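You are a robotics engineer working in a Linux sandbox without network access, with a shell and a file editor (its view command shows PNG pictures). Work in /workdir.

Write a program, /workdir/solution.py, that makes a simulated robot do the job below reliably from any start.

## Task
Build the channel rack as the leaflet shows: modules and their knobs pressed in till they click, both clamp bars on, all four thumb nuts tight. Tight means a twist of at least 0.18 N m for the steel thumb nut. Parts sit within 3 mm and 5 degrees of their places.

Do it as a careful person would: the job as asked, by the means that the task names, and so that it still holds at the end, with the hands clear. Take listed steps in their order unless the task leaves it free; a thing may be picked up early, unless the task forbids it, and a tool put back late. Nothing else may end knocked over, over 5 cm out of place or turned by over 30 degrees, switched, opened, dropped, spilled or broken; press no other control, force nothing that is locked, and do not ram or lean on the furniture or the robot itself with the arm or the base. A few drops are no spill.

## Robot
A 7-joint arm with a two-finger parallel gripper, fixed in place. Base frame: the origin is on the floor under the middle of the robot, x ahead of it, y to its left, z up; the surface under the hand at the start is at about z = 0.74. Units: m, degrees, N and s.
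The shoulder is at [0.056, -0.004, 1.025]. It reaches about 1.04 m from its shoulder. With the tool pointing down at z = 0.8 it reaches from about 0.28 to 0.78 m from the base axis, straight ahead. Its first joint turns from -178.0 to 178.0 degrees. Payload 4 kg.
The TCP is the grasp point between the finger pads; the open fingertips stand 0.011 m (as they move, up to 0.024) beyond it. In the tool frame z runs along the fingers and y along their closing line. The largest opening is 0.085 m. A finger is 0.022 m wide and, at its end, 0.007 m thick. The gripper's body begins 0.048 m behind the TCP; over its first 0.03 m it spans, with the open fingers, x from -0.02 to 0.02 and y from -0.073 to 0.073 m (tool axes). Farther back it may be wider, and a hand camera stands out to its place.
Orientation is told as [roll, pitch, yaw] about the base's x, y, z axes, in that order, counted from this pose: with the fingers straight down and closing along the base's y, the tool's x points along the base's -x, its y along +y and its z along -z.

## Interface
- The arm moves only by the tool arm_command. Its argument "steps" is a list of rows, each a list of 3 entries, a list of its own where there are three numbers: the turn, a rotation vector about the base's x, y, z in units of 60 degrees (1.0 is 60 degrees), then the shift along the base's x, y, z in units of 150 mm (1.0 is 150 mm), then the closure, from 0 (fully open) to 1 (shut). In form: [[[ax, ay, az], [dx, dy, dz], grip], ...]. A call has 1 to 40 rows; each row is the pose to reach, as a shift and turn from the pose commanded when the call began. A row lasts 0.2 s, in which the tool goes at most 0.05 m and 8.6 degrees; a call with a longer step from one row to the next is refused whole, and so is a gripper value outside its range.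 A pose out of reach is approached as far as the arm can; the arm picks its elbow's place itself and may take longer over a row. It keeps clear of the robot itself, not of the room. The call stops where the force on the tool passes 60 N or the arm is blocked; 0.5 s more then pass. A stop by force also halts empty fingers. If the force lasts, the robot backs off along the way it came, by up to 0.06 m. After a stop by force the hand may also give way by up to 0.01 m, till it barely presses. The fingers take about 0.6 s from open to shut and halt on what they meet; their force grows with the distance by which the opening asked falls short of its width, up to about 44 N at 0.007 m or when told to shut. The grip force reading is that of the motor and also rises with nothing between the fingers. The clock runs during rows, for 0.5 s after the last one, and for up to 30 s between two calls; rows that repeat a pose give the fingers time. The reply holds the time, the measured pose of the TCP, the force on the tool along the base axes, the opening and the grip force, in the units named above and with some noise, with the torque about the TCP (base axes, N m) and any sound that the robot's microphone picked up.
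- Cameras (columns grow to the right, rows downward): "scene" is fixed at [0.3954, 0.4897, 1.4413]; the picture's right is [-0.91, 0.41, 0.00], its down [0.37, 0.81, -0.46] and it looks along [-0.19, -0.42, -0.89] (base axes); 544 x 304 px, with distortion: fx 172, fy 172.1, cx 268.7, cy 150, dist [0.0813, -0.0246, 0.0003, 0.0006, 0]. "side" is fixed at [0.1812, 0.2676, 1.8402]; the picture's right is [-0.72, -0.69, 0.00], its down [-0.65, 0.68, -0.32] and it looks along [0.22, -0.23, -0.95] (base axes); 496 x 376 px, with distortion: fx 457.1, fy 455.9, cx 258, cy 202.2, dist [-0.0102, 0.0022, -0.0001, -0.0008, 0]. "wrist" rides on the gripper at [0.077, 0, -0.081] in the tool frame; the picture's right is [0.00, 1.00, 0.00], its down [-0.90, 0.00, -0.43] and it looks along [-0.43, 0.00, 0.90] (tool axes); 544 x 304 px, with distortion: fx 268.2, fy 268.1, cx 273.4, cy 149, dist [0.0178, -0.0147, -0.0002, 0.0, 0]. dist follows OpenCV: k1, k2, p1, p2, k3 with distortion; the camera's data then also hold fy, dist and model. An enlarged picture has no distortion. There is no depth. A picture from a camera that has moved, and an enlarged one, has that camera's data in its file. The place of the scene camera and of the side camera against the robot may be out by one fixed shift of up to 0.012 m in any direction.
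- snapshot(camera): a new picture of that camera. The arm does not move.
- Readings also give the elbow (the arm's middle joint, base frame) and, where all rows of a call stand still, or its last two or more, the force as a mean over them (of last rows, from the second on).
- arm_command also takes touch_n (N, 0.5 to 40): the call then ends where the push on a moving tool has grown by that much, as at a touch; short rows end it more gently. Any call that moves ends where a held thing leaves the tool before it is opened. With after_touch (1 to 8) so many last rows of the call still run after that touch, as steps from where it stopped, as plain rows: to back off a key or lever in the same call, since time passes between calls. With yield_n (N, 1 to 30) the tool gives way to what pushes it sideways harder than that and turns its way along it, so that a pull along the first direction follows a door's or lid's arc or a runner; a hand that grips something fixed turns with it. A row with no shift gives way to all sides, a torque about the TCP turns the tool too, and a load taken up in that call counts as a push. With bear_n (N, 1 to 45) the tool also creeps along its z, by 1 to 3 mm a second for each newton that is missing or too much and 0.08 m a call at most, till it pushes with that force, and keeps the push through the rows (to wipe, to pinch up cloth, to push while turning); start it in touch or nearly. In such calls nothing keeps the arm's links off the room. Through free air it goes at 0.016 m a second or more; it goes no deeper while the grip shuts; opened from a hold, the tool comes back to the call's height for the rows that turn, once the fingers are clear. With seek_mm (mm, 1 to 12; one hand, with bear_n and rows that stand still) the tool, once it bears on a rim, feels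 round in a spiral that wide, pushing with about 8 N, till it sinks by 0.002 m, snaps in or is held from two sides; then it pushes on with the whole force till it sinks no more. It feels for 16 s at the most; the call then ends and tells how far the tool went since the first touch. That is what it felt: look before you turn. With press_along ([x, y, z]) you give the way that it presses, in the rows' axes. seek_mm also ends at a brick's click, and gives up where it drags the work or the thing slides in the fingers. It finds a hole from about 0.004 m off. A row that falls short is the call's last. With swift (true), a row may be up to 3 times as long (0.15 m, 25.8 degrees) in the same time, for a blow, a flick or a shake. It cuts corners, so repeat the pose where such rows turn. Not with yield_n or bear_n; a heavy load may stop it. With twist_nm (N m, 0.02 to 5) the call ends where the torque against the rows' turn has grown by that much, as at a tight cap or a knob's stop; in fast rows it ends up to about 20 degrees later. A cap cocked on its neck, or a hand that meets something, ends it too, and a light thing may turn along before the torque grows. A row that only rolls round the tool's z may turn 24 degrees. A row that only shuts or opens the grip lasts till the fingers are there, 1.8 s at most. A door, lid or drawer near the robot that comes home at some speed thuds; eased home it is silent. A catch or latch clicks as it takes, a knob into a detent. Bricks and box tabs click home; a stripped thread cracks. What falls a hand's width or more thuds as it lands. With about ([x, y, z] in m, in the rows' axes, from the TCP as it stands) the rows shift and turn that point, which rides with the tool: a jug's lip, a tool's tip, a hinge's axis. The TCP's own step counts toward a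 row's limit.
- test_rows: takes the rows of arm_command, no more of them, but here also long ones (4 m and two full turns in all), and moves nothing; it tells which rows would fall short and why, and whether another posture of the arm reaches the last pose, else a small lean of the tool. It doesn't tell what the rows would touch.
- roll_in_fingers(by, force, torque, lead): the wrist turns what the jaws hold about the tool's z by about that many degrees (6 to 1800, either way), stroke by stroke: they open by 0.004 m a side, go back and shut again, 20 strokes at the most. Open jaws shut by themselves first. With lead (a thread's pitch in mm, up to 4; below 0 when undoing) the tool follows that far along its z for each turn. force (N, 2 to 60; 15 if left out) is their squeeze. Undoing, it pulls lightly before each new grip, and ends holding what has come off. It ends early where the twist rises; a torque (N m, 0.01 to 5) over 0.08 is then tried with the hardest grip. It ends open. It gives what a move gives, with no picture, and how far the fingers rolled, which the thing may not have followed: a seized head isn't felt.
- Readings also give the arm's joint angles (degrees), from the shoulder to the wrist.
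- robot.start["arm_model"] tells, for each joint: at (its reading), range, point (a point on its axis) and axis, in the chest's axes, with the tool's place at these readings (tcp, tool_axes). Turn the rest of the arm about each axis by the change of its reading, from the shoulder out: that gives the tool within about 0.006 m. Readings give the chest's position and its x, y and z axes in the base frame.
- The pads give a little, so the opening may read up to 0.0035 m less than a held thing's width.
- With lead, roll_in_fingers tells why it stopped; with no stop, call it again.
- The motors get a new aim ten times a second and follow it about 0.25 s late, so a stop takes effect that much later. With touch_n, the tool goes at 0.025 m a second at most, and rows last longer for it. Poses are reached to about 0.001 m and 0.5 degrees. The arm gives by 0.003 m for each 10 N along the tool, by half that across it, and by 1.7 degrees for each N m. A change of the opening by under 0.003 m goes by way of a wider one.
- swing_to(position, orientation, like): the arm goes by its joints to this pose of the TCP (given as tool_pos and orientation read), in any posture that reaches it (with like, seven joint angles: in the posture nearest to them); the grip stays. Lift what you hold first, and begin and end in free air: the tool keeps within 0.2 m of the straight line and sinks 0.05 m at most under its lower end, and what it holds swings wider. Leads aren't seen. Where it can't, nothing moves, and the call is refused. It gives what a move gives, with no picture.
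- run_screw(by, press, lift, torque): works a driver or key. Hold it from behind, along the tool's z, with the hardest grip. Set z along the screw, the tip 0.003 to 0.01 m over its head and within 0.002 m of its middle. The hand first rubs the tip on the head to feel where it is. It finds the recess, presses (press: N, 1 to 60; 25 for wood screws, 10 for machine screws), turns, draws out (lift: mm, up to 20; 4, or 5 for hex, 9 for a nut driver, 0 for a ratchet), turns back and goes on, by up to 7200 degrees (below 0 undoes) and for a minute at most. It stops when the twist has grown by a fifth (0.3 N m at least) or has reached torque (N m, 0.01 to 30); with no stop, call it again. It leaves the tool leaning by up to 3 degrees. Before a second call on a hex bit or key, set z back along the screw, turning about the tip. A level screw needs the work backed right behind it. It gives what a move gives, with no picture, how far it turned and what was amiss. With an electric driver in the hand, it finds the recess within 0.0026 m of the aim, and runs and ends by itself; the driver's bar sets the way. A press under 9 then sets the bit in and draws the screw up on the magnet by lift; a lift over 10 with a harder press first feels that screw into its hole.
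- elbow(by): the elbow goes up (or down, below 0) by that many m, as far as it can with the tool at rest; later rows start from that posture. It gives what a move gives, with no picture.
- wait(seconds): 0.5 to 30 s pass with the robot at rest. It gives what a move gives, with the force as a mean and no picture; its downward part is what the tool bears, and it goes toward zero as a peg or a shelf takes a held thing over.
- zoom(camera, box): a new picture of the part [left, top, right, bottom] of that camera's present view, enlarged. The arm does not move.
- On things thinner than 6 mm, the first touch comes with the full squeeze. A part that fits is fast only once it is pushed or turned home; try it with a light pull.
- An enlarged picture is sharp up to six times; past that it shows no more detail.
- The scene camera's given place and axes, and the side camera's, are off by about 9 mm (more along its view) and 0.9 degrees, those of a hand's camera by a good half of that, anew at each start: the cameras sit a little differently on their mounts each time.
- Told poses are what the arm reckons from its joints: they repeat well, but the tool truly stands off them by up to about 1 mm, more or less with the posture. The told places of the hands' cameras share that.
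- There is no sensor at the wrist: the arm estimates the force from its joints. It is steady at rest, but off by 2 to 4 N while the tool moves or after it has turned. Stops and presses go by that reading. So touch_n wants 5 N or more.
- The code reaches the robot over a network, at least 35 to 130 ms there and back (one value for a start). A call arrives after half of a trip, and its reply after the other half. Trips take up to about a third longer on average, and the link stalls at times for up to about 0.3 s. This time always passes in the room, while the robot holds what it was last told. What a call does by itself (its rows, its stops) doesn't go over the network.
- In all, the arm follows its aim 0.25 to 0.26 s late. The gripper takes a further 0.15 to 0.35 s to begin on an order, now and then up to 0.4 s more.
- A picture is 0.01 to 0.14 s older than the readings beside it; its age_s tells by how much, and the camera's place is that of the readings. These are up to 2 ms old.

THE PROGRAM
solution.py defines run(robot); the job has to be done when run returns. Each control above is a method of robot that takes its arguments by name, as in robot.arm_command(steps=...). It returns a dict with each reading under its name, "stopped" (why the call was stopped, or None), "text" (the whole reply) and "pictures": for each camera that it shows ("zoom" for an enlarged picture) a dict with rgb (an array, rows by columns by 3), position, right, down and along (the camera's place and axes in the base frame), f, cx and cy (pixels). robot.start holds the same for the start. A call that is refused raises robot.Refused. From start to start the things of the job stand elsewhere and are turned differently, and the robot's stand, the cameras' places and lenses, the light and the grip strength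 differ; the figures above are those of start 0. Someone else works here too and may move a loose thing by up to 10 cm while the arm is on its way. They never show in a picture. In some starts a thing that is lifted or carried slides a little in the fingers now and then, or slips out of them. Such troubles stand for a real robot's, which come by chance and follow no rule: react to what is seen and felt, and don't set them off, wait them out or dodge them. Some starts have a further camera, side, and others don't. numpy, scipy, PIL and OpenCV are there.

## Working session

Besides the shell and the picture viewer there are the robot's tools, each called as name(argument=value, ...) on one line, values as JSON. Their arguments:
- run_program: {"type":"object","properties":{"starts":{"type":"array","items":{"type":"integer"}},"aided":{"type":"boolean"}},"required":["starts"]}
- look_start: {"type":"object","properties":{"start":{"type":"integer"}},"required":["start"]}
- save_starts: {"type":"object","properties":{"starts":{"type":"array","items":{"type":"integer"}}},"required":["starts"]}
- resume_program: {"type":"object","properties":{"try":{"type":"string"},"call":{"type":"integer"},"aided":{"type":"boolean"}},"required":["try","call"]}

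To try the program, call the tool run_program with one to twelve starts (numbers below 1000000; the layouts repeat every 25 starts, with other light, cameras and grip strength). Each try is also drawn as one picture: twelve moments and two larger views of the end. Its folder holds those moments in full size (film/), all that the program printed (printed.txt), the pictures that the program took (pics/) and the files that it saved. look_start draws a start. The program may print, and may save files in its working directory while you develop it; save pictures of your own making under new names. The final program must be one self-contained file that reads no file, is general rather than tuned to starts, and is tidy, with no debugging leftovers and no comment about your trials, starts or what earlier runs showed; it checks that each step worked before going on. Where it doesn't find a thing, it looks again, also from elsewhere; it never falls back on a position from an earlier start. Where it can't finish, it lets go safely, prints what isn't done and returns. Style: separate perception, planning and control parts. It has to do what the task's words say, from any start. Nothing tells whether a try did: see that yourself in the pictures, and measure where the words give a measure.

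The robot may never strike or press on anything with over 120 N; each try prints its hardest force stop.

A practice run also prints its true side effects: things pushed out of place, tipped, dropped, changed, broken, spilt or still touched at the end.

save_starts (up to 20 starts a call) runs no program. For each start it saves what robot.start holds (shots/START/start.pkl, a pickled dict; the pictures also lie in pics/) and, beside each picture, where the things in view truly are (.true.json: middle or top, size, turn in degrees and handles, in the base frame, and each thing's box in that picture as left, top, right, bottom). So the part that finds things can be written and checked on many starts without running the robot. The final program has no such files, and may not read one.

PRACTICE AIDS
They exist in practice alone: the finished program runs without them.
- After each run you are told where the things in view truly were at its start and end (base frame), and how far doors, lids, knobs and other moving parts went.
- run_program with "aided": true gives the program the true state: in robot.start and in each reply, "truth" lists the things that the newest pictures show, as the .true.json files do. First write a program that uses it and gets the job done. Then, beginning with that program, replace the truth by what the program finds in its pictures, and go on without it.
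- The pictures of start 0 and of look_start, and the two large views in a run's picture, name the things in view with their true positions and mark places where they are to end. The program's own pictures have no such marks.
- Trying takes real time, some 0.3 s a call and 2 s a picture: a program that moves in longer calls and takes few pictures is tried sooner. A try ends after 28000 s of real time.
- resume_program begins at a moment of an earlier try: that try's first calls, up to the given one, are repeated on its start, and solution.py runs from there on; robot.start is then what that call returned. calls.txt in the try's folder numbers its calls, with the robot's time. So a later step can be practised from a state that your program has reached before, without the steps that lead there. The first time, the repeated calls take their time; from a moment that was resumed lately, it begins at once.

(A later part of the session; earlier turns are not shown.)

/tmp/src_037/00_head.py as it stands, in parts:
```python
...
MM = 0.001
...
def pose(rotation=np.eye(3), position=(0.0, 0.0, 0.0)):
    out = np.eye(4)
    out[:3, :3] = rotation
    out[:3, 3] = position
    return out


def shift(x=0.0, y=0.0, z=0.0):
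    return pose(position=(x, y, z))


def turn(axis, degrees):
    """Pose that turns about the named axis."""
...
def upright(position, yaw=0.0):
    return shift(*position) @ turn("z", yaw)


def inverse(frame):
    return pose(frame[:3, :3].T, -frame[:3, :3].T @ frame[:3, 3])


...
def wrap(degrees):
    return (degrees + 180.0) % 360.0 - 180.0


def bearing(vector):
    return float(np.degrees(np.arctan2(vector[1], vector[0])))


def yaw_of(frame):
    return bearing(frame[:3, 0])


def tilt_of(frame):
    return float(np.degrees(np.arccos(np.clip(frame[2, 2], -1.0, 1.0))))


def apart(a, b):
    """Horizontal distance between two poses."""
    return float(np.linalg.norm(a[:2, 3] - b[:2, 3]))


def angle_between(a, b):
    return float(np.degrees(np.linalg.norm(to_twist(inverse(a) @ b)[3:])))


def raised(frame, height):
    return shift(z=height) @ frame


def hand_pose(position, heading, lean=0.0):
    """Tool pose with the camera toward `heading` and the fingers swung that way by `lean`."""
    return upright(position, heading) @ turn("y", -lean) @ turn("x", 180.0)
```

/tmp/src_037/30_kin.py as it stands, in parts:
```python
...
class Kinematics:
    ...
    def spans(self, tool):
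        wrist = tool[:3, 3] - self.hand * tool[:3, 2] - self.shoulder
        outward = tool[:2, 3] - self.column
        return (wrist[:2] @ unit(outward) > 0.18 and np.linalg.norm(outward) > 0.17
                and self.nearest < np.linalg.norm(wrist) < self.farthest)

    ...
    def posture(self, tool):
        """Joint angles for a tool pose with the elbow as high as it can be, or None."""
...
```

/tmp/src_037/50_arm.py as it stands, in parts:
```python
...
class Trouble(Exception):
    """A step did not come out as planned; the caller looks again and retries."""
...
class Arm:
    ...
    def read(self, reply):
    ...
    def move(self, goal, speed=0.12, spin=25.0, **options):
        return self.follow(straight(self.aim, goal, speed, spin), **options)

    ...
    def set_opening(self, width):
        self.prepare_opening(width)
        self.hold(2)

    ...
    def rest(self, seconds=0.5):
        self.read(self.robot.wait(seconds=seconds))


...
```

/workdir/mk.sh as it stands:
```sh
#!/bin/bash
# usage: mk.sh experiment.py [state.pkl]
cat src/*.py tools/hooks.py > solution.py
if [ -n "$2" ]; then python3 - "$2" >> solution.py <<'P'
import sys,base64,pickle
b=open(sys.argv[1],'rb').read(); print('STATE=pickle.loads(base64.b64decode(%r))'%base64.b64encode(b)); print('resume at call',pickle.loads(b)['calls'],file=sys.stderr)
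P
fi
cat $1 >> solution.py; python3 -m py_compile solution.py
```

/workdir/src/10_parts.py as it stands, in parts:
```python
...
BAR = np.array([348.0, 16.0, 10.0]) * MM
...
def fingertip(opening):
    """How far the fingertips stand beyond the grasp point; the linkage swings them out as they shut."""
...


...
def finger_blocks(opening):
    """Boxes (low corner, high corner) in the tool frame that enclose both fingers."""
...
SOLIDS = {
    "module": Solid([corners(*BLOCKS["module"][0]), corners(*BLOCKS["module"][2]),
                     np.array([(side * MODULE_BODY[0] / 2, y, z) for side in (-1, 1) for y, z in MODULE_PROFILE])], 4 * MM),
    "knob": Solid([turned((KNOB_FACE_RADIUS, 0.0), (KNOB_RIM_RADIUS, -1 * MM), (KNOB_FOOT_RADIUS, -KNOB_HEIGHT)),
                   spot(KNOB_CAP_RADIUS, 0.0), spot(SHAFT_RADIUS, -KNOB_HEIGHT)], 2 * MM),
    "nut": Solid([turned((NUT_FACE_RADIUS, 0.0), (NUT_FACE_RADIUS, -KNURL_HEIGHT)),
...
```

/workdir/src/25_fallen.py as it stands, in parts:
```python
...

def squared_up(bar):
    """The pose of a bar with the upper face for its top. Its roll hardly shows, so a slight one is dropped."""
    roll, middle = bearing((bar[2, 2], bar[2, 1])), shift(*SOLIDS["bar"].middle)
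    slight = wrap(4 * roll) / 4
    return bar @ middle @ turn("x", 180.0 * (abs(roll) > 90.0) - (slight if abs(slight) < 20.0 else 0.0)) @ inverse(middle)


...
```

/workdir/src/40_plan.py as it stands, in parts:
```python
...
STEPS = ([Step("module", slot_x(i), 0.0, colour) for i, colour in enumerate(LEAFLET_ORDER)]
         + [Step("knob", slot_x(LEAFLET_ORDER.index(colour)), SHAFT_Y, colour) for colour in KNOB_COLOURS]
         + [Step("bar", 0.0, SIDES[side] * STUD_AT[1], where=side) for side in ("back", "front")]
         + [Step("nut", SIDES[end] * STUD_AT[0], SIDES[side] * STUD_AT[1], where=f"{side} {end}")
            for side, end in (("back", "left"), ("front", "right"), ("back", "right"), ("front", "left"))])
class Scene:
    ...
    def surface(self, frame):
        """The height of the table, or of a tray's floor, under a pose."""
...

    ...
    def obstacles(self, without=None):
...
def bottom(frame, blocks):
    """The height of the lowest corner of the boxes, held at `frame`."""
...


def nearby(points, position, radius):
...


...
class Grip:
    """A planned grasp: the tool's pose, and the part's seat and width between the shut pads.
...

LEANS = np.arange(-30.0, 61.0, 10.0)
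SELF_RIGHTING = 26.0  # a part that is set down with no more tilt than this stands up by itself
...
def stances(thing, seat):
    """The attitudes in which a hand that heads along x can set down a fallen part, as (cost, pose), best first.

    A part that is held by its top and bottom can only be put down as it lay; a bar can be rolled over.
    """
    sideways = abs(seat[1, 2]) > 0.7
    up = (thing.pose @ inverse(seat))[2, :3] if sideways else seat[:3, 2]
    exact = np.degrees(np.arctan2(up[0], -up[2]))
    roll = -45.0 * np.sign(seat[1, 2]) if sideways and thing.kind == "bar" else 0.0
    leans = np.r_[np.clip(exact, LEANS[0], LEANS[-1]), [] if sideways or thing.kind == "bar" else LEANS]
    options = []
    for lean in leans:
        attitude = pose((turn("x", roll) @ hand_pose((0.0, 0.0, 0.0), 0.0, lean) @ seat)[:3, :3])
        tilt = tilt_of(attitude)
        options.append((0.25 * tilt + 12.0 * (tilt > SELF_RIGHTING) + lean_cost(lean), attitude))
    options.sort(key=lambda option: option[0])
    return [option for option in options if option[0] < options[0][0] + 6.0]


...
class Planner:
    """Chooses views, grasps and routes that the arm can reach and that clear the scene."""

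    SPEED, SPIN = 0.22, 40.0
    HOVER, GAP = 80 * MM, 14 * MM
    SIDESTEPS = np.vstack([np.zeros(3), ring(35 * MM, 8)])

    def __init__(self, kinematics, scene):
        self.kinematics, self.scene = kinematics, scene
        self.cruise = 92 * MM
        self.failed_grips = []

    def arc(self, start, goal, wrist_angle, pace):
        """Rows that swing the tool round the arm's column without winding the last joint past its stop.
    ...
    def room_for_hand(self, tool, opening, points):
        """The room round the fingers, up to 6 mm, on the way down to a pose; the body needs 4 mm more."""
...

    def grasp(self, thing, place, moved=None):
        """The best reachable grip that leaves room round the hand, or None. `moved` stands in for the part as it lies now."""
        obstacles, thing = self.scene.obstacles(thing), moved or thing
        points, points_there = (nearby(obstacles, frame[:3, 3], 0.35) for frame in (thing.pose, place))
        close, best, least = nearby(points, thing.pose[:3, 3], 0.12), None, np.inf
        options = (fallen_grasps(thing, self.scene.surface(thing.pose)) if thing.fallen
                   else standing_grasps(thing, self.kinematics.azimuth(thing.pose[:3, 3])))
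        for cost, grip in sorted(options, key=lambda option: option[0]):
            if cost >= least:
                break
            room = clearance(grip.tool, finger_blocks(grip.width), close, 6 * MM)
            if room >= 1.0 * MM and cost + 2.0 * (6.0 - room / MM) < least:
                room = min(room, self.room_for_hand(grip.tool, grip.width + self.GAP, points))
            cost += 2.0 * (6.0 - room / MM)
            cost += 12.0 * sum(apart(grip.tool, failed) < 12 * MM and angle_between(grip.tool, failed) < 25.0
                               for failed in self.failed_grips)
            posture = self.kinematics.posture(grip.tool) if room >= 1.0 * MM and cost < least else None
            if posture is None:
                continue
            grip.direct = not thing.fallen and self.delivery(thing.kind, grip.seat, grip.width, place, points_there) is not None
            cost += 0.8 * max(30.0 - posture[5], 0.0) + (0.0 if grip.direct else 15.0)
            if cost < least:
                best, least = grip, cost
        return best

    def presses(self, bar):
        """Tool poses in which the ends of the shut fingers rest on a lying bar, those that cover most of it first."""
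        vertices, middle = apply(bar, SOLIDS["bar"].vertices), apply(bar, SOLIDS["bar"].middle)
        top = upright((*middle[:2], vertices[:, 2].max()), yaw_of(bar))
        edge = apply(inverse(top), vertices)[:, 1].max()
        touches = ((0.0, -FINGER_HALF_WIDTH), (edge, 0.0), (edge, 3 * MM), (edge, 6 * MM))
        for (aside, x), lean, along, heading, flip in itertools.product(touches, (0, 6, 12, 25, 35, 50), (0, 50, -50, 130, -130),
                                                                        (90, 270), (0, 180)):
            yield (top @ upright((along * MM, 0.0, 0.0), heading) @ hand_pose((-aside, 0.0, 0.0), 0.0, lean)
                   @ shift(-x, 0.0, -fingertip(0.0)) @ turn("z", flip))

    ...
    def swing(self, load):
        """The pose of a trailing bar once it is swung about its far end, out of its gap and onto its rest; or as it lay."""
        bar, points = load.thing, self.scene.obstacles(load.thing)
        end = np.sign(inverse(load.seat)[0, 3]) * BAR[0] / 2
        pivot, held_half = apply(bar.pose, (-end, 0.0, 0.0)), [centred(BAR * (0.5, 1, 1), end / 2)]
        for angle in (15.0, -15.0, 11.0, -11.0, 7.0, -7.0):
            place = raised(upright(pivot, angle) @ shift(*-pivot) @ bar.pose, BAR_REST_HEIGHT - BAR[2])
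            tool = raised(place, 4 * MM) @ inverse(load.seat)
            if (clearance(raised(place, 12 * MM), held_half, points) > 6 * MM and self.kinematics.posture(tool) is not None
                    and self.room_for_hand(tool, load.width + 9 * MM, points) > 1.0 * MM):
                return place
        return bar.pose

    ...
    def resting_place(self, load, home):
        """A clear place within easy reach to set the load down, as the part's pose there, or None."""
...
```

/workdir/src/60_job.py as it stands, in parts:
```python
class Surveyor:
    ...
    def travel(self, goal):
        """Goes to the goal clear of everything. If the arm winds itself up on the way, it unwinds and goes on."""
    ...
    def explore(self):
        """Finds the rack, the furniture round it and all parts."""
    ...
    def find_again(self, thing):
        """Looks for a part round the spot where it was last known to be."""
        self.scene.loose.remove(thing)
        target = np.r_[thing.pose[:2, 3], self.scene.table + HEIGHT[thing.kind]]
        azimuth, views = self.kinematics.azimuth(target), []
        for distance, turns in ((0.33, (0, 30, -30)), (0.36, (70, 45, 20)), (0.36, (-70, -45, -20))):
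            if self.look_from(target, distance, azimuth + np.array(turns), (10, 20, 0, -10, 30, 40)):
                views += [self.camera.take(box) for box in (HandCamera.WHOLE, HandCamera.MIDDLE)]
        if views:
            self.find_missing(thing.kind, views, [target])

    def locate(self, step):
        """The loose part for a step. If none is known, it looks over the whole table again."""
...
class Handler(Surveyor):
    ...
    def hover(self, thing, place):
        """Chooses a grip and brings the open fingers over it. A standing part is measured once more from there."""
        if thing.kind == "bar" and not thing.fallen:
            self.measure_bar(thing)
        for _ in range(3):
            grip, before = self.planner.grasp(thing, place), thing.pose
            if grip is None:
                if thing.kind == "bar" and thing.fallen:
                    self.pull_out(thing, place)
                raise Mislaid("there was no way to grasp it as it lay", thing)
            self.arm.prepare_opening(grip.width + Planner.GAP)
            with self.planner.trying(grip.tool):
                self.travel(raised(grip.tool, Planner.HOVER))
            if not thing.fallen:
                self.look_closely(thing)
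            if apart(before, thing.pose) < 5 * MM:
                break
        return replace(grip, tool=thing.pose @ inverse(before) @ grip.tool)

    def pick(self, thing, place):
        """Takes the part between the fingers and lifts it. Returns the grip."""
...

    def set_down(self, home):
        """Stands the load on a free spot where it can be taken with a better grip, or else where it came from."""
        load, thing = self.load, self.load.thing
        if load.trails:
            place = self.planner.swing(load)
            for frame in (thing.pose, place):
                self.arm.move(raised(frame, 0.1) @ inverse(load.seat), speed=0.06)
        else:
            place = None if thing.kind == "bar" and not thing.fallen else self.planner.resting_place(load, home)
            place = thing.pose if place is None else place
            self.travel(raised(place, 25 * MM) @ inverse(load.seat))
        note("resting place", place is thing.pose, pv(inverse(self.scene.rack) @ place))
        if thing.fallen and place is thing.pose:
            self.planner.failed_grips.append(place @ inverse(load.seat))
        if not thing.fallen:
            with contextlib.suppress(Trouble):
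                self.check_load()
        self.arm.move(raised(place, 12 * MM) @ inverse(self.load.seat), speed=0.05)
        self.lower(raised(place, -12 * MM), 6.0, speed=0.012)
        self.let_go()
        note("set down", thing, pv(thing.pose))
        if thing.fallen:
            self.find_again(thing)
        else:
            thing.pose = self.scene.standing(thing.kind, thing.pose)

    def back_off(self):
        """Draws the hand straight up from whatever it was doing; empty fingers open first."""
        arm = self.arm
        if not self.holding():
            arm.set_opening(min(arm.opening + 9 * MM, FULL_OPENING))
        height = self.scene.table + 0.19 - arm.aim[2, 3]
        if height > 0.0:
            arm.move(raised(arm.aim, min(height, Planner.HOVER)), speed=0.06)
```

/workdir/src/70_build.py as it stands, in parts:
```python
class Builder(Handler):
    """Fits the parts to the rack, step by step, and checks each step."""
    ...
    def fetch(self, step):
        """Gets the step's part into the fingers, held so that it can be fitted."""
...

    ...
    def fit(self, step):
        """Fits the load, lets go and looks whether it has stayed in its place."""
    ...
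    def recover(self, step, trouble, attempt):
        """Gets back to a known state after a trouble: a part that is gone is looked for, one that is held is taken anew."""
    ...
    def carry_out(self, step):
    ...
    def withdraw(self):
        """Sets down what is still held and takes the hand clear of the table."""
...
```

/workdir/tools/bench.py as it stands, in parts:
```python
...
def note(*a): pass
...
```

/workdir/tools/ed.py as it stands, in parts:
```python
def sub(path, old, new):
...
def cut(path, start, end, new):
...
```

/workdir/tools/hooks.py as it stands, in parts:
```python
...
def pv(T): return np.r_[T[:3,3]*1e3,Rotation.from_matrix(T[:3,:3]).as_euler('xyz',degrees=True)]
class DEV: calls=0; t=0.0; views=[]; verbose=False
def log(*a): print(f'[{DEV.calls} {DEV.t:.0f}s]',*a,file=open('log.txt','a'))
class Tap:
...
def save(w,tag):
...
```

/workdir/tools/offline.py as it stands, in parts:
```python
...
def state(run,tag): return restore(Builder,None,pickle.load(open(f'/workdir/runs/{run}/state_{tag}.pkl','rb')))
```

```bash
cd /workdir; cp -r src /tmp/src_040; cat > /tmp/e2.py <<'E'
exec(open('/workdir/tools/ed.py').read())
sub('60_job.py','((0.33, (0, 30, -30)), (0.36, (70, 45, 20)), (0.36, (-70, -45, -20)))','((0.36, (70, 45, 20)), (0.33, (0, 30, -30)), (0.36, (-70, -45, -20)))')
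sub('40_plan.py','''    A part that is held by its top and bottom can only be put down as it lay; a bar can be rolled over.
''','''    A part that is held by its top and bottom can only be put down as it lay.
''')
sub('40_plan.py','''    roll = -45.0 * np.sign(seat[1, 2]) if sideways and thing.kind == "bar" else 0.0
''','')
sub('40_plan.py','''pose((turn("x", roll) @ hand_pose((0.0, 0.0, 0.0), 0.0, lean) @ seat)[:3, :3])''','''pose((hand_pose((0.0, 0.0, 0.0), 0.0, lean) @ seat)[:3, :3])''')
sub('25_fallen.py','''def squared_up(bar):
    """The pose of a bar with the upper face for its top. Its roll hardly shows, so a slight one is dropped."""
    roll, middle = bearing((bar[2, 2], bar[2, 1])), shift(*SOLIDS["bar"].middle)
''','''def roll_of(bar):
    return bearing((bar[2, 2], bar[2, 1]))


def squared_up(bar):
    """The pose of a bar with the upper face for its top. Its roll hardly shows, so a slight one is dropped."""
    roll, middle = roll_of(bar), shift(*SOLIDS["bar"].middle)
''')
sub('40_plan.py','''    def presses(self, bar):''','''    def tipped(self, bar, seat):
        """The pose to which the hand can roll a bar that lies on edge, so that it falls flat on the spot; or None."""
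        axis, points = long_axis(bar.pose), nearby(self.scene.obstacles(bar), bar.pose[:3, 3], 0.5)
        opening = BAR[2] + self.RELEASE
        for roll in (45.0, -45.0, 38.0, -38.0) if on_edge(bar) else ():
            place = axis @ shift(0.0, np.sign(roll) * 6 * MM, 1.5 * MM) @ turn("x", roll) @ inverse(axis) @ bar.pose
            tool = place @ inverse(seat)
            if (bottom(tool, finger_blocks(opening)) > self.scene.surface(tool) + MM and self.kinematics.spans(tool)
                    and self.room_for_hand(tool, opening, points) > 1.0 * MM and self.kinematics.posture(tool) is not None):
                return place
        return None

    def tipping_grasp(self, bar):
        """A grip on a bar that lies on edge by which it can be tipped over, or None."""
        axis, points = long_axis(bar.pose), nearby(self.scene.obstacles(bar), bar.pose[:3, 3], 0.5)
        ways = itertools.product((0, 50, -50, 140, -140, 162, -162), (0, 20, -20, 40), (0, 180), (2, -2))
        for along, lean, heading, depth in ways if on_edge(bar) else ():
            tool = axis @ hand_pose((along * MM, 0.0, 0.0), heading, lean) @ shift(z=depth * MM - fingertip(BAR[2]))
            grip = Grip(tool, inverse(tool) @ bar.pose, BAR[2])
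            if (self.room_for_hand(tool, BAR[2] + self.GAP, points) > 1.0 * MM and self.tipped(bar, grip.seat) is not None
                    and self.kinematics.posture(tool) is not None and not self.failures(tool)):
                return grip
        return None

    def presses(self, bar):''')
sub('40_plan.py','''            cost += 2.0 * (6.0 - room / MM)
            cost += 12.0 * sum(apart(grip.tool, failed) < 12 * MM and angle_between(grip.tool, failed) < 25.0
                               for failed in self.failed_grips)
''','''            cost += 2.0 * (6.0 - room / MM) + 12.0 * self.failures(grip.tool)
''')
sub('40_plan.py','''    def grasp(self, thing, place, moved=None):''','''    def failures(self, tool):
        """How often a grasp like this one has failed."""
        return sum(apart(tool, failed) < 12 * MM and angle_between(tool, failed) < 25.0 for failed in self.failed_grips)

    def grasp(self, thing, place, moved=None):''')
sub('40_plan.py','''    HOVER, GAP = 80 * MM, 14 * MM
''','''    HOVER = 80 * MM
    GAP, RELEASE = 14 * MM, 9 * MM  # how much wider than a part the fingers open to take it and to let it go
''')
sub('40_plan.py','''LEANS = np.arange(-30.0, 61.0, 10.0)''','''def long_axis(bar):
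    """The pose of a bar's middle, with x along it and y level."""
    return bar @ shift(*SOLIDS["bar"].middle) @ turn("x", -roll_of(bar))


def on_edge(thing):
    return thing.kind == "bar" and abs(thing.pose[2, 1]) > 0.7


LEANS = np.arange(-30.0, 61.0, 10.0)''')
s=open('/workdir/src/40_plan.py').read().replace('load.width + 9 * MM','load.width + self.RELEASE'); open('/workdir/src/40_plan.py','w').write(s)
sub('60_job.py','load.width + 9 * MM','load.width + Planner.RELEASE')
sub('60_job.py','arm.opening + 9 * MM','arm.opening + Planner.RELEASE')
sub('60_job.py','''            grip, before = self.planner.grasp(thing, place), thing.pose
''','''            grip, before = self.planner.tipping_grasp(thing) or self.planner.grasp(thing, place), thing.pose
''')
cut('60_job.py','    def set_down(self, home):','        note("resting place"','''    def carry_off(self, home):
        """Brings the load over a free spot where it can be taken with a better grip, or else over where it came from."""
        load, thing = self.load, self.load.thing
        place = self.planner.tipped(thing, load.seat)
        if place is not None:
            self.arm.move(raised(place, 25 * MM) @ inverse(load.seat), speed=0.06)
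        elif load.trails:
            place = self.planner.swing(load)
            for frame in (thing.pose, place):
                self.arm.move(raised(frame, 0.1) @ inverse(load.seat), speed=0.06)
        else:
            place = None if thing.kind == "bar" and not thing.fallen else self.planner.resting_place(load, home)
            place = thing.pose if place is None else place
            self.travel(raised(place, 25 * MM) @ inverse(load.seat))
        return place

    def set_down(self, home):
        """Stands the load on the table again."""
        load, thing, place = self.load, self.load.thing, self.carry_off(home)
''')
E
python3 /tmp/e2.py; cat > /tmp/p5.py <<'E'
exec(open('/workdir/tools/bench.py').read())
for n in (133,131,125,119,121,130,136,116,134):
    run=('037' if n>124 else '032')+f'_start{n}'
    w=state(run,'backbar') if os.path.exists(f'/workdir/runs/{run}/state_backbar.pkl') else state(run,'survey'); sc=w.scene; P=w.planner; R=inverse(sc.rack)
    bars=[t for t in sc.loose if t.kind=='bar']
    for t in bars[1:]: sc.loose.remove(t)
    th=bars[0]; th.fallen=True; out=[]; t0=time.time()
    for y,yaw in ((-25,0),(0,0),(25,0),(15,11),(15,-11)):
        th.pose=sc.rest@upright((0,y*MM,.024),yaw)@turn('x',90)@shift(z=.005)
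        g=P.tipping_grasp(th)
        if g: 
            pl=P.tipped(th,g.seat); out.append((round(inverse(g.seat)[0,3]*1e3),round(180-tilt_of(g.tool)),round(roll_of(pl)-90)))
        else: out.append(None)
    print(n,pv(R@sc.rest)[[0,1,5]].round(),out,round(time.time()-t0),flush=True)
E
time python3 /tmp/p5.py
```

```text
133 [ -24. -166.   -4.] [(0, 0, -38), (-14, 40, 38), (-14, 40, 45), (67, 40, 38), (-14, 40, 38)] 14
131 [  -5. -150.   -4.] [(-14, 40, 45), (-14, 40, 45), (-58, 20, 38), (-64, 40, 38), (-8, 20, 38)] 17
125 [   9. -140.    1.] [(64, 40, 45), (14, 40, 38), (170, 20, 45), (-176, 40, 38), (64, 40, 38)] 37
119 [   7. -147.   -3.] [(-8, 20, 45), (-8, 20, 45), (-8, 20, 45), (-8, 20, 45), (-8, 20, 45)] 5Traceback (most recent call last):
  File "/tmp/p5.py", line 7, in <module>
    th=bars[0]; th.fallen=True; out=[]; t0=time.time()
       ~~~~^^^
IndexError: list index out of range

real	1m13.141s
user	1m11.921s
sys	0m0.068s
```

```bash
cd /workdir; grep -n "bar\|survey" runs/037_start130/log.txt | sed -e 's/  */ /g' | cut -c1-170 | head -40
```

```text
6:[58 93s] found bar 2 of 2
7:[58 93s] survey 2 19 True
8:[58 93s] saved survey
121:[316 606s] bar look bar d [-0.52 0.52 1.25 -0. 0.01 0.02] sup 0.95 seen 1.00
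122:[316 606s] bar rack None d [ 0.05 -0.17 0.33 -0.06 -0.02 -0.03] sup 0.92 seen 0.61
123:[319 618s] close look bar d [-0. 0.09 -0.04 -0. -0. -0.07] sup 1.00 seen 0.43
124:[322 622s] gripped bar [ -4.21 0. 19.71 180. 20. 180. ] 16.5 20.84525785726125
125:[325 628s] in hand bar d [ 0.06 0.32 0. 0.07 -0.57 0.31] sup 0.97 seen 0.15
127:[329 634s] in hand bar d [ 0.1 0.16 -0.05 -0.03 -0.47 -0.11] sup 1.00 seen 0.15
129:[332 637s] seated bar d [-0. 0.59 -0.05 -0. -0. -0.08] sup 1.00 seen 0.42
130:[332 637s] saved backbar
131:[335 643s] bar look bar d [-0.09 0.8 0.98 -0. 0.01 -0. ] sup 0.92 seen 1.00
132:[335 643s] bar rack None d [ 0.32 -0.17 0.33 -0.07 -0.07 0.04] sup 0.87 seen 0.51
133:[337 657s] close look bar d [ 0. -0.21 -0.06 -0. 0. 0.05] sup 1.00 seen 0.44
134:[340 662s] gripped bar [ 17.06 -0. 23.02 180. 15. 180. ] 15.9 14.999999999999996
135:[343 667s] in hand bar d [ 0.04 0.28 -0.13 -0.03 -0.27 -0.18] sup 0.94 seen 0.14
137:[347 672s] in hand bar d [ 0.1 0.11 -0.31 -0. -0.67 -0.03] sup 0.94 seen 0.14
139:[350 676s] seated bar d [-0. -1.09 -0.07 -0. 0. -0.06] sup 1.00 seen 0.43
140:[350 676s] saved frontbar
```

```bash
cd /workdir; cat > exp15.py <<'E'

def truth(): return [(np.round(np.array(t['centre'])*1e3).tolist(),t.get('yaw'),t.get('tilt')) for t in DEV.reply.get('truth',[]) if 'bar' in t['name']][::-1]
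class TimeUp(Exception): pass
_fa=Builder.find_again; T0=time.time()
def fa(self,thing):
    if time.time()-T0>1900 or DEV.calls>330: raise TimeUp()
    _fa(self,thing); log('TRUTH',truth(),round(time.time()-T0)); save(self,f'c{DEV.calls}')
Builder.find_again=fa
def run(robot):
  try:
    w=Builder(Tap(robot)); w.explore(); sc=w.scene; arm=w.arm; save(w,'survey')
    w.carry_out(STEPS[13]); step=STEPS[14]
    rng=np.random.default_rng(int(abs(sc.rack[0,3])*1e4))
    th=w.locate(step); w.pick(th,sc.place(step))
    place=sc.rack@upright((rng.uniform(-.01,.01),rng.uniform(-.092,-.080),.069),rng.uniform(-1,1))
    if abs(wrap(yaw_of(place@inverse(w.load.seat))-yaw_of(arm.aim)))>90: place=place@turn('z',180)
    w.travel(place@turn('x',rng.uniform(-4,4))@inverse(w.load.seat))
    arm.set_opening(0.06); arm.rest(1.0)
    trouble=Trouble('dropped')
    for attempt in range(1,5):
        try:
            if trouble: w.recover(step,trouble,attempt)
            if w.load is None: w.fetch(step)
            w.fit(step); log('FITTED',attempt,truth()); break
        except Trouble as e:
            trouble=e; log('TROUBLE',step,e)
    w.withdraw()
  except TimeUp: log('TIMEUP')
  except Exception as e:
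    log(traceback.format_exc()); print(repr(e))
E
./mk.sh exp15.py
```

```text
(no output)
```

run_program(starts=[131,125,133,129,126,135], aided=true)

```text
start 131: the program ran to its end; ended at 173 s after 87 calls; force stops 0; side effects: none; picture: runs/041_start131/film.png
truly, at the start (base frame, m): rack case middle [0.443, 0.105, 0.785], turned -86.0 degrees; clamp bar middle [0.269, 0.1, 0.761], turned -90.0 degrees; clamp bar middle [0.319, 0.1, 0.761], turned -90.0 degrees; white power module middle [0.322, -0.411, 0.777], turned -111.0 degrees; red preamp module middle [0.314, 0.369, 0.781], turned 49.0 degrees; yellow gate module middle [0.508, 0.441, 0.781], turned -68.0 degrees; blue equaliser module middle [0.342, 0.479, 0.781], turned 84.0 degrees; orange compressor module middle [0.5, 0.356, 0.781], turned -89.0 degrees; purple delay module middle [0.493, 0.523, 0.781], turned -90.0 degrees; green output module middle [0.34, 0.618, 0.777], turned -61.0 degrees; red knob middle [0.257, -0.188, 0.753], turned -169.0 degrees; yellow knob middle [0.297, -0.223, 0.753], turned 139.0 degrees; blue knob middle [0.575, -0.377, 0.749], turned -102.0 degrees; orange knob middle [0.387, -0.178, 0.753], turned 72.0 degrees; purple knob middle [0.394, -0.304, 0.753], turned 88.0 degrees; green knob middle [0.332, -0.316, 0.753], turned 162.0 degrees
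truly, at the end (base frame, m): rack case middle [0.443, 0.105, 0.785], turned -86.0 degrees; clamp bar middle [0.269, 0.101, 0.761], turned -90.0 degrees; clamp bar middle [0.503, 0.108, 0.812], turned -86.0 degrees; white power module middle [0.322, -0.411, 0.777], turned -111.0 degrees; red preamp module middle [0.314, 0.369, 0.781], turned 49.0 degrees; yellow gate module middle [0.508, 0.441, 0.781], turned -68.0 degrees; blue equaliser module middle [0.342, 0.479, 0.781], turned 84.0 degrees; orange compressor module middle [0.5, 0.356, 0.781], turned -89.0 degrees; purple delay module middle [0.493, 0.523, 0.781], turned -90.0 degrees; green output module middle [0.34, 0.618, 0.777], turned -61.0 degrees; red knob middle [0.257, -0.188, 0.753], turned -169.0 degrees; yellow knob middle [0.297, -0.223, 0.753], turned 139.0 degrees; blue knob middle [0.575, -0.377, 0.749], turned -102.0 degrees; orange knob middle [0.387, -0.178, 0.753], turned 72.0 degrees; purple knob middle [0.394, -0.304, 0.753], turned 88.0 degrees; green knob middle [0.332, -0.316, 0.753], turned 162.0 degrees
Trouble('the arm stopped on its way')

start 125: the program ran to its end; ended at 275 s after 130 calls; force stops 0; side effects: none; picture: runs/041_start125/film.png
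truly, at the start (base frame, m): rack case middle [0.483, -0.045, 0.785], turned -91.0 degrees; clamp bar middle [0.319, -0.05, 0.761], turned -90.0 degrees; clamp bar middle [0.369, -0.05, 0.761], turned -90.0 degrees; white power module middle [0.501, -0.333, 0.781], turned -14.0 degrees; red preamp module middle [0.378, 0.207, 0.781], turned -90.0 degrees; yellow gate module middle [0.54, 0.28, 0.781], turned -90.0 degrees; blue equaliser module middle [0.516, 0.448, 0.777], turned 88.0 degrees; orange compressor module middle [0.662, 0.207, 0.78], turned 96.0 degrees; purple delay module middle [0.617, 0.103, 0.777], turned 179.0 degrees; green output module middle [0.378, 0.332, 0.781], turned 127.0 degrees; red knob middle [0.45, -0.484, 0.753], turned -99.0 degrees; yellow knob middle [0.267, -0.333, 0.749], turned 17.0 degrees; blue knob middle [0.397, -0.551, 0.749], turned 27.0 degrees; orange knob middle [0.488, -0.556, 0.749], turned 32.0 degrees; purple knob middle [0.303, -0.542, 0.749], turned -107.0 degrees; green knob middle [0.686, -0.319, 0.749], turned -1.0 degrees
truly, at the end (base frame, m): rack case middle [0.483, -0.045, 0.785], turned -91.0 degrees; clamp bar middle [0.423, -0.043, 0.812], turned -91.0 degrees; clamp bar middle [0.543, -0.046, 0.812], turned -91.0 degrees; white power module middle [0.501, -0.333, 0.781], turned -14.0 degrees; red preamp module middle [0.378, 0.207, 0.781], turned -90.0 degrees; yellow gate module middle [0.54, 0.28, 0.781], turned -90.0 degrees; blue equaliser module middle [0.516, 0.448, 0.777], turned 88.0 degrees; orange compressor module middle [0.662, 0.207, 0.78], turned 96.0 degrees; purple delay module middle [0.617, 0.103, 0.777], turned 179.0 degrees; green output module middle [0.378, 0.332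, 0.781], turned 127.0 degrees; red knob middle [0.45, -0.484, 0.753], turned -99.0 degrees; yellow knob middle [0.267, -0.333, 0.749], turned 17.0 degrees; blue knob middle [0.397, -0.551, 0.749], turned 27.0 degrees; orange knob middle [0.488, -0.556, 0.749], turned 32.0 degrees; purple knob middle [0.303, -0.542, 0.749], turned -107.0 degrees; green knob middle [0.686, -0.319, 0.749], turned -1.0 degrees

start 133: the program ran to its end; ended at 641 s after 226 calls; force stops 0; side effects: none; picture: runs/041_start133/film.png
truly, at the start (base frame, m): rack case middle [0.512, 0.039, 0.785], turned -85.0 degrees; clamp bar middle [0.319, 0.05, 0.761], turned -90.0 degrees; clamp bar middle [0.369, 0.05, 0.761], turned -90.0 degrees; white power module middle [0.457, -0.337, 0.781], turned -175.0 degrees; red preamp module middle [0.384, 0.294, 0.781], turned -88.0 degrees; yellow gate module middle [0.562, 0.379, 0.781], turned 97.0 degrees; blue equaliser module middle [0.379, 0.44, 0.781], turned -88.0 degrees; orange compressor module middle [0.545, 0.299, 0.781], turned -88.0 degrees; purple delay module middle [0.552, 0.561, 0.777], turned 99.0 degrees; green output module middle [0.381, 0.367, 0.781], turned -88.0 degrees; red knob middle [0.592, -0.198, 0.753], turned 172.0 degrees; yellow knob middle [0.268, -0.236, 0.749], turned 9.0 degrees; blue knob middle [0.263, -0.3, 0.749], turned 147.0 degrees; orange knob middle [0.436, -0.238, 0.753], turned -112.0 degrees; purple knob middle [0.267, -0.121, 0.749], turned -4.0 degrees; green knob middle [0.396, -0.245, 0.753], turned -2.0 degrees
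truly, at the end (base frame, m): rack case middle [0.512, 0.039, 0.785], turned -85.0 degrees; clamp bar middle [0.451, 0.034, 0.812], turned 94.0 degrees; clamp bar middle [0.572, 0.043, 0.812], turned -85.0 degrees; white power module middle [0.457, -0.337, 0.781], turned -175.0 degrees; red preamp module middle [0.384, 0.294, 0.781], turned -88.0 degrees; yellow gate module middle [0.562, 0.379, 0.781], turned 97.0 degrees; blue equaliser module middle [0.379, 0.44, 0.781], turned -88.0 degrees; orange compressor module middle [0.545, 0.299, 0.781], turned -88.0 degrees; purple delay module middle [0.552, 0.561, 0.777], turned 99.0 degrees; green output module middle [0.381, 0.367, 0.781], turned -88.0 degrees; red knob middle [0.592, -0.198, 0.753], turned 172.0 degrees; yellow knob middle [0.268, -0.236, 0.749], turned 9.0 degrees; blue knob middle [0.263, -0.3, 0.749], turned 147.0 degrees; orange knob middle [0.436, -0.238, 0.753], turned -112.0 degrees; purple knob middle [0.267, -0.121, 0.749], turned -4.0 degrees; green knob middle [0.396, -0.245, 0.753], turned -2.0 degrees

start 129: the program ran to its end; ended at 697 s after 254 calls; force stops 0; side effects: none; picture: runs/041_start129/film.png
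truly, at the start (base frame, m): rack case middle [0.442, -0.379, 0.785], turned -135.0 degrees; clamp bar middle [0.332, -0.261, 0.761], turned -135.0 degrees; clamp bar middle [0.367, -0.296, 0.761], turned -135.0 degrees; white power module middle [0.138, -0.779, 0.777], turned 47.0 degrees; red preamp module middle [0.552, -0.114, 0.781], turned -137.0 degrees; yellow gate module middle [0.716, -0.182, 0.781], turned -137.0 degrees; blue equaliser module middle [0.751, 0.032, 0.777], turned -13.0 degrees; orange compressor module middle [0.663, -0.232, 0.781], turned -137.0 degrees; purple delay module middle [0.769, -0.133, 0.781], turned -137.0 degrees; green output module middle [0.606, -0.064, 0.781], turned -137.0 degrees; red knob middle [0.188, -0.53, 0.753], turned -89.0 degrees; yellow knob middle [0.527, -0.466, 0.749], turned -45.0 degrees; blue knob middle [0.135, -0.404, 0.749], turned 148.0 degrees; orange knob middle [0.316, -0.61, 0.753], turned 121.0 degrees; purple knob middle [0.244, -0.63, 0.753], turned 84.0 degrees; green knob middle [0.246, -0.542, 0.753], turned 28.0 degrees
truly, at the end (base frame, m): rack case middle [0.442, -0.379, 0.785], turned -135.0 degrees; clamp bar middle [0.401, -0.336, 0.812], turned -135.0 degrees; clamp bar middle [0.485, -0.421, 0.812], turned -135.0 degrees; white power module middle [0.138, -0.779, 0.777], turned 47.0 degrees; red preamp module middle [0.552, -0.114, 0.781], turned -137.0 degrees; yellow gate module middle [0.716, -0.182, 0.781], turned -137.0 degrees; blue equaliser module middle [0.751, 0.032, 0.777], turned -13.0 degrees; orange compressor module middle [0.663, -0.232, 0.781], turned -137.0 degrees; purple delay module middle [0.769, -0.133, 0.781], turned -137.0 degrees; green output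 module middle [0.606, -0.064, 0.781], turned -137.0 degrees; red knob middle [0.188, -0.53, 0.753], turned -89.0 degrees; yellow knob middle [0.527, -0.466, 0.749], turned -45.0 degrees; blue knob middle [0.135, -0.404, 0.749], turned 148.0 degrees; orange knob middle [0.316, -0.61, 0.753], turned 121.0 degrees; purple knob middle [0.244, -0.63, 0.753], turned 84.0 degrees; green knob middle [0.246, -0.542, 0.753], turned 28.0 degrees

start 126: the program ran to its end; ended at 168 s after 84 calls; force stops 0; side effects: none; picture: runs/041_start126/film.png
truly, at the start (base frame, m): rack case middle [0.459, -0.395, 0.785], turned -137.0 degrees; clamp bar middle [0.334, -0.26, 0.761], turned -136.0 degrees; clamp bar middle [0.369, -0.296, 0.761], turned -136.0 degrees; white power module middle [0.289, -0.672, 0.781], turned -37.0 degrees; red preamp module middle [0.518, -0.099, 0.781], turned 48.0 degrees; yellow gate module middle [0.755, -0.147, 0.781], turned 61.0 degrees; blue equaliser module middle [0.657, -0.024, 0.781], turned -135.0 degrees; orange compressor module middle [0.62, -0.204, 0.781], turned 27.0 degrees; purple delay module middle [0.844, -0.045, 0.777], turned -121.0 degrees; green output module middle [0.605, -0.075, 0.781], turned -135.0 degrees; red knob middle [0.412, -0.806, 0.749], turned -141.0 degrees; yellow knob middle [0.399, -0.614, 0.749], turned 22.0 degrees; blue knob middle [0.165, -0.588, 0.753], turned 133.0 degrees; orange knob middle [0.199, -0.316, 0.749], turned -34.0 degrees; purple knob middle [0.159, -0.415, 0.753], turned 94.0 degrees; green knob middle [0.179, -0.444, 0.753], turned 110.0 degrees
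truly, at the end (base frame, m): rack case middle [0.459, -0.395, 0.785], turned -137.0 degrees; clamp bar middle [0.333, -0.262, 0.761], turned -137.0 degrees; clamp bar middle [0.5, -0.439, 0.812], turned -137.0 degrees; white power module middle [0.289, -0.672, 0.781], turned -37.0 degrees; red preamp module middle [0.518, -0.099, 0.781], turned 48.0 degrees; yellow gate module middle [0.755, -0.147, 0.781], turned 61.0 degrees; blue equaliser module middle [0.657, -0.024, 0.781], turned -135.0 degrees; orange compressor module middle [0.62, -0.204, 0.781], turned 27.0 degrees; purple delay module middle [0.844, -0.045, 0.777], turned -121.0 degrees; green output module middle [0.605, -0.075, 0.781], turned -135.0 degrees; red knob middle [0.412, -0.806, 0.749], turned -141.0 degrees; yellow knob middle [0.399, -0.614, 0.749], turned 22.0 degrees; blue knob middle [0.165, -0.588, 0.753], turned 133.0 degrees; orange knob middle [0.199, -0.316, 0.749], turned -34.0 degrees; purple knob middle [0.159, -0.415, 0.753], turned 94.0 degrees; green knob middle [0.179, -0.444, 0.753], turned 110.0 degrees
Trouble('the arm stopped on its way')

start 135: the program ran to its end; ended at 582 s after 213 calls; force stops 0; side effects: none; picture: runs/041_start135/film.png
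truly, at the start (base frame, m): rack case middle [0.542, -0.093, 0.785], turned -87.0 degrees; clamp bar middle [0.369, -0.1, 0.761], turned -90.0 degrees; clamp bar middle [0.419, -0.1, 0.761], turned -90.0 degrees; white power module middle [0.629, -0.415, 0.781], turned -162.0 degrees; red preamp module middle [0.421, 0.152, 0.781], turned -90.0 degrees; yellow gate module middle [0.583, 0.225, 0.781], turned -90.0 degrees; blue equaliser module middle [0.471, 0.3, 0.781], turned 93.0 degrees; orange compressor module middle [0.583, 0.152, 0.781], turned -90.0 degrees; purple delay module middle [0.572, 0.417, 0.777], turned -88.0 degrees; green output module middle [0.401, 0.229, 0.781], turned -80.0 degrees; red knob middle [0.328, -0.505, 0.749], turned -82.0 degrees; yellow knob middle [0.503, -0.447, 0.753], turned 49.0 degrees; blue knob middle [0.575, -0.587, 0.749], turned -20.0 degrees; orange knob middle [0.618, -0.509, 0.753], turned 157.0 degrees; purple knob middle [0.637, -0.585, 0.749], turned 144.0 degrees; green knob middle [0.317, -0.318, 0.749], turned -112.0 degrees
truly, at the end (base frame, m): rack case middle [0.542, -0.092, 0.785], turned -87.0 degrees; clamp bar middle [0.482, -0.095, 0.812], turned -87.0 degrees; clamp bar middle [0.602, -0.089, 0.812], turned -87.0 degrees; white power module middle [0.629, -0.415, 0.781], turned -162.0 degrees; red preamp module middle [0.421, 0.152, 0.781], turned -90.0 degrees; yellow gate module middle [0.583, 0.225, 0.781], turned -90.0 degrees; blue equaliser module middle [0.471, 0.3, 0.781], turned 93.0 degrees; orange compressor module middle [0.583, 0.152, 0.781], turned -90.0 degrees; purple delay module middle [0.572, 0.417, 0.777], turned -88.0 degrees; green output module middle [0.401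, 0.229, 0.781], turned -80.0 degrees; red knob middle [0.328, -0.505, 0.749], turned -82.0 degrees; yellow knob middle [0.503, -0.447, 0.753], turned 49.0 degrees; blue knob middle [0.575, -0.587, 0.749], turned -20.0 degrees; orange knob middle [0.618, -0.509, 0.753], turned 157.0 degrees; purple knob middle [0.637, -0.585, 0.749], turned 144.0 degrees; green knob middle [0.317, -0.318, 0.749], turned -112.0 degrees
```

```bash
cd /workdir; for d in $(ls -d runs/041*); do echo == $d; sed -n '/LOST/,$p' $d/log.txt | sed -e 's/  */ /g' | grep -v "guesses\|found bar\|saved\|in hand\|rack None\|close look\|set down" | cut -c1-170; done
```

```text
== runs/041_start125
[89 167s] LOST bar [403.36 -50.18 871.37 3.5 0.1 -91.4 ] [ 7.15 -80.7 69.14 3.5 0.1 -0.2 ] 
[108 224s] examined bar 3 - sup 0.91 seen 2.8 [343. -44. 766. -0. -0. -74.] 0
[108 224s] TRUTH [([543.0, -46.0, 812.0], -91.0, 0), ([342.0, -44.0, 761.0], -74.0, 0)] 218
[110 239s] bar look bar d [-0.85 0.73 -0.64 -0. -0.03 -0.15] sup 0.93 seen 1.00
[116 253s] gripped bar [ -2.68 0. 18.19 180. 15. 180. ] 16.0 14.999999999999996
[124 265s] lowered 1.1 [-0.4 0.6 1.5]
[127 268s] seated bar d [ 0. -0.16 -0. -0. -0.01 0.08] sup 1.00 seen 0.46
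[127 268s] FITTED 1 [([543.0, -46.0, 812.0], -91.0, 0), ([423.0, -43.0, 812.0], -91.0, 0)]
== runs/041_start126
== runs/041_start129
[85 161s] LOST bar [ 381.44 -318.58 871.26 0.1 0.1 -135.3 ] [ 1.46 -87.41 68.63 0.1 0.1 -0.2 ] thud
[110 224s] examined bar 4 - sup 0.90 seen 3.0 [ 385. -321. 750. 0. 0. 45.] 0
[110 224s] TRUTH [([485.0, -421.0, 812.0], -135.0, 0), ([384.0, -321.0, 745.0], -135.0, 180)] 196
[110 224s] pull [array([ 1., -94., -29., -180., 0., -90.]), array([ -32., -94., -29., -180., 0., -90.])]
[112 259s] UNWIND [-86.4 68.5 -89.2 101.5 69.4 85.1 121.2]
[118 283s] pressing [0.7 0.6 0.9] [ 0.73 -0.14 0.28 0.1 0.2 0.2 ]
[119 288s] pulled [ 0.2 -0.1 7.9]
[120 291s] TROUBLE front bar there was no way to grasp it as it lay
[143 350s] examined bar 4 - sup 0.67 seen 2.4 [ 415. -299. 748. 90. 0. 45.] 90
[143 350s] TRUTH [([485.0, -421.0, 812.0], -135.0, 0), ([408.0, -299.0, 745.0], -135.0, 180)] 299
[147 389s] TROUBLE front bar the fingers missed it
[171 452s] examined bar 4 - sup 0.71 seen 2.5 [ 408. -298. 750. 0. 0. -135.] 0
[171 452s] TRUTH [([485.0, -421.0, 812.0], -135.0, 0), ([408.0, -298.0, 745.0], -135.0, 180)] 399
[176 486s] gripped bar [-169.15 -0. 21.38 -180. 0. -180. ] 16.1 0.0
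[179 493s] resting place False [ -25.84 -127.82 -37. 0. 0. 15.35]
[203 553s] examined bar 3 - sup 0.81 seen 2.7 [ 372. -271. 762. -0. -2. 61.] 2
[203 553s] TRUTH [([485.0, -421.0, 812.0], -135.0, 0), ([371.0, -271.0, 758.0], -120.0, 177)] 470
[207 592s] gripped bar [ 10.95 0. 16.04 -180. 2.46 -180. ] 16.1 0.0
[209 597s] resting place False [ -4.54 -161.69 -36.8 0. 0. -179.97]
[234 651s] examined bar 3 - sup 0.93 seen 2.7 [ 334. -262. 765. 0. 0. -135.] 0
[234 651s] TRUTH [([485.0, -421.0, 812.0], -135.0, 0), ([333.0, -261.0, 761.0], -135.0, 180)] 608
[236 665s] bar look bar d [ 0.26 0.25 0.54 -0. -0. -0.06] sup 0.94 seen 0.95
[241 676s] gripped bar [ 1.17 0. 15.63 -180. 0. 0. ] 16.1 0.0
[248 686s] lowered -0.2 [-0.7 0.6 -1.2]
[251 690s] seated bar d [-1.43 -0.04 0.07 0. 0.02 -0.51] sup 0.90 seen 0.59
[251 690s] FITTED 3 [([485.0, -421.0, 812.0], -135.0, 0), ([401.0, -336.0, 812.0], -135.0, 180)]
== runs/041_start131
== runs/041_start133
[86 169s] LOST bar [429.4 24.98 871.96 1.5 -0.1 -86.2 ] [ 8.31 -83.16 69.03 1.5 -0.1 -0.88] thud
[108 227s] examined bar 3 - sup 0.95 seen 2.0 [429. 26. 750. 0. 0. -85.] 0
[108 227s] TRUTH [([572.0, 43.0, 812.0], -85.0, 0), ([429.0, 25.0, 745.0], -85.0, 0)] 199
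[108 227s] pull [array([ 8., -94., -29., 180., 0., -89.]), array([-35., -95., -29., 180., 0., -89.])]
[111 269s] pressing [0.9 0.5 2.3] [-0.23 -0.31 0.78 -0.1 0.1 0.02]
[112 275s] pulled [-0.7 -4.3 8.9]
[113 278s] TROUBLE front bar there was no way to grasp it as it lay
[136 341s] examined bar 3 - sup 0.97 seen 1.5 [427. 67. 749. 0. -0. 96.] 0
[136 341s] TRUTH [([572.0, 43.0, 812.0], -85.0, 0), ([426.0, 66.0, 745.0], -84.0, 0)] 331
[142 385s] gripped bar [-157.4 0. 50.11 180. 10.18 -0. ] 16.5 15.573393654771971
[145 392s] resting place False [ -26.74 -127.55 -37.46 0. -0.18 -163.99]
[146 394s] arm_command 14 {} pos [324.2 209.1 849.8] F [-0.7, -0.6, -0.7] M [-0.06, 0.05, -0.09] w 0.0 | stopped in row 8: the held thing left the tool; the commanded pos
[147 400s] TROUBLE front bar it has left the fingers
[147 400s] LOST bar [381.66 56.17 762.76 0.39 0.02 110.53] [ -26.67 -128.19 -40.18 0.39 0.02 -164.15] thud
[154 417s] UNWIND [118.2 39.1 85.6 113.6 -4.7 64.7 -91.3]
[168 461s] examined bar 3 - sup 0.79 seen 2.3 [379. 61. 761. -0. 4. -68.] 4
[168 461s] TRUTH [([572.0, 43.0, 812.0], -85.0, 0), ([378.0, 62.0, 756.0], -68.0, 4)] 428
[173 502s] gripped bar [ -2.06 0. 22.11 -180. -33.68 -0. ] 16.1 29.999999999999964
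[175 508s] resting place False [ -26.11 -190.89 -36.8 -0. 0. -4.44]
[197 575s] examined bar 3 - sup 0.87 seen 2.4 [319. 51. 765. 0. 0. 90.] 0
[197 575s] TRUTH [([572.0, 43.0, 812.0], -85.0, 0), ([319.0, 50.0, 761.0], -90.0, 0)] 623
[200 591s] bar look bar d [-0.19 -0.26 -0.8 0. -0. -0.11] sup 0.95 seen 0.95
[206 604s] gripped bar [ 0.38 0. 17.67 -180. 0. 0. ] 16.7 11.999999999999988
[217 625s] lowered 13.4 [-0.2 -2.9 -0.6]
[218 630s] arm_command 2 {'bear_n': 10.0, 'seek_mm': 5.0, 'press_along': [0.0, 0.0, -1.0]} pos [451.2 33.6 834.7] F [-1.39, -1.34, 3.83] M [0.18, -0.23, 0.09] w 0.0161 | 
[220 630s] sought 1.3
[223 634s] seated bar d [-0.9 -0. -0. 0. 0.01 -0.35] sup 0.88 seen 0.66
[223 634s] FITTED 3 [([572.0, 43.0, 812.0], -85.0, 0), ([451.0, 34.0, 812.0], 94.0, 0)]
== runs/041_start135
[81 157s] LOST bar [456.79 -96.21 871.48 1.8 0.2 -87. ] [ -0.75 -85.51 68.79 1.8 0.2 -0.06] thud
[103 214s] examined bar 3 - sup 0.86 seen 1.9 [457. -95. 750. 0. 0. 93.] 0
[103 214s] TRUTH [([602.0, -89.0, 812.0], -87.0, 0), ([457.0, -96.0, 745.0], -87.0, 0)] 199
[103 214s] pull [array([ -2., -96., -29., 180., 0., -90.]), array([ 26., -96., -29., 180., 0., -90.])]
[107 256s] pressing [-0.5 0.5 -0.4] [-0.58 -0.17 0.33 -0.1 -0.2 -0.18]
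[108 261s] pulled [-0.1 4.7 7.7]
[109 264s] TROUBLE front bar there was no way to grasp it as it lay
[132 325s] examined bar 3 - sup 0.77 seen 1.8 [ 459. -124. 750. 0. 0. 92.] 0
[132 325s] TRUTH [([602.0, -89.0, 812.0], -87.0, 0), ([459.0, -124.0, 745.0], -88.0, 0)] 332
[136 364s] gripped bar [-162.01 0. 47.89 180. -10. 180. ] 16.0 10.000000000000012
[139 371s] resting place False [ 20.73 -129.55 -37. 0. 0. 164.31]
[164 437s] examined bar 3 - sup 0.84 seen 2.8 [ 414. -120. 762. 0. -3. -103.] 3
[164 437s] TRUTH [([602.0, -89.0, 812.0], -87.0, 0), ([413.0, -120.0, 758.0], -103.0, 3)] 433
[168 476s] gripped bar [ -0.31 0. 18.33 -180. 12.55 0. ] 16.0 9.99999999999994
[170 481s] resting place False [ -2.07 -173.02 -36.8 0. 0. -3.05]
[192 535s] examined bar 3 - sup 0.89 seen 2.8 [370. -98. 765. 0. 0. 90.] 0
[192 535s] TRUTH [([602.0, -89.0, 812.0], -87.0, 0), ([370.0, -99.0, 761.0], -90.0, 0)] 596
[195 551s] bar look bar d [ 0.38 0.21 0.48 -0. 0. -0.14] sup 0.94 seen 0.98
[200 562s] gripped bar [ -0.08 0. 17.09 -180. 0. 0. ] 16.0 6.000000000000026
[207 572s] lowered -0.7 [ 0.5 -0.4 -1. ]
[210 575s] seated bar d [-1.54 -0.2 0.05 0. 0.02 -0.18] sup 0.87 seen 0.69
[210 575s] FITTED 2 [([602.0, -89.0, 812.0], -87.0, 0), ([482.0, -95.0, 812.0], -87.0, 0)]
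```

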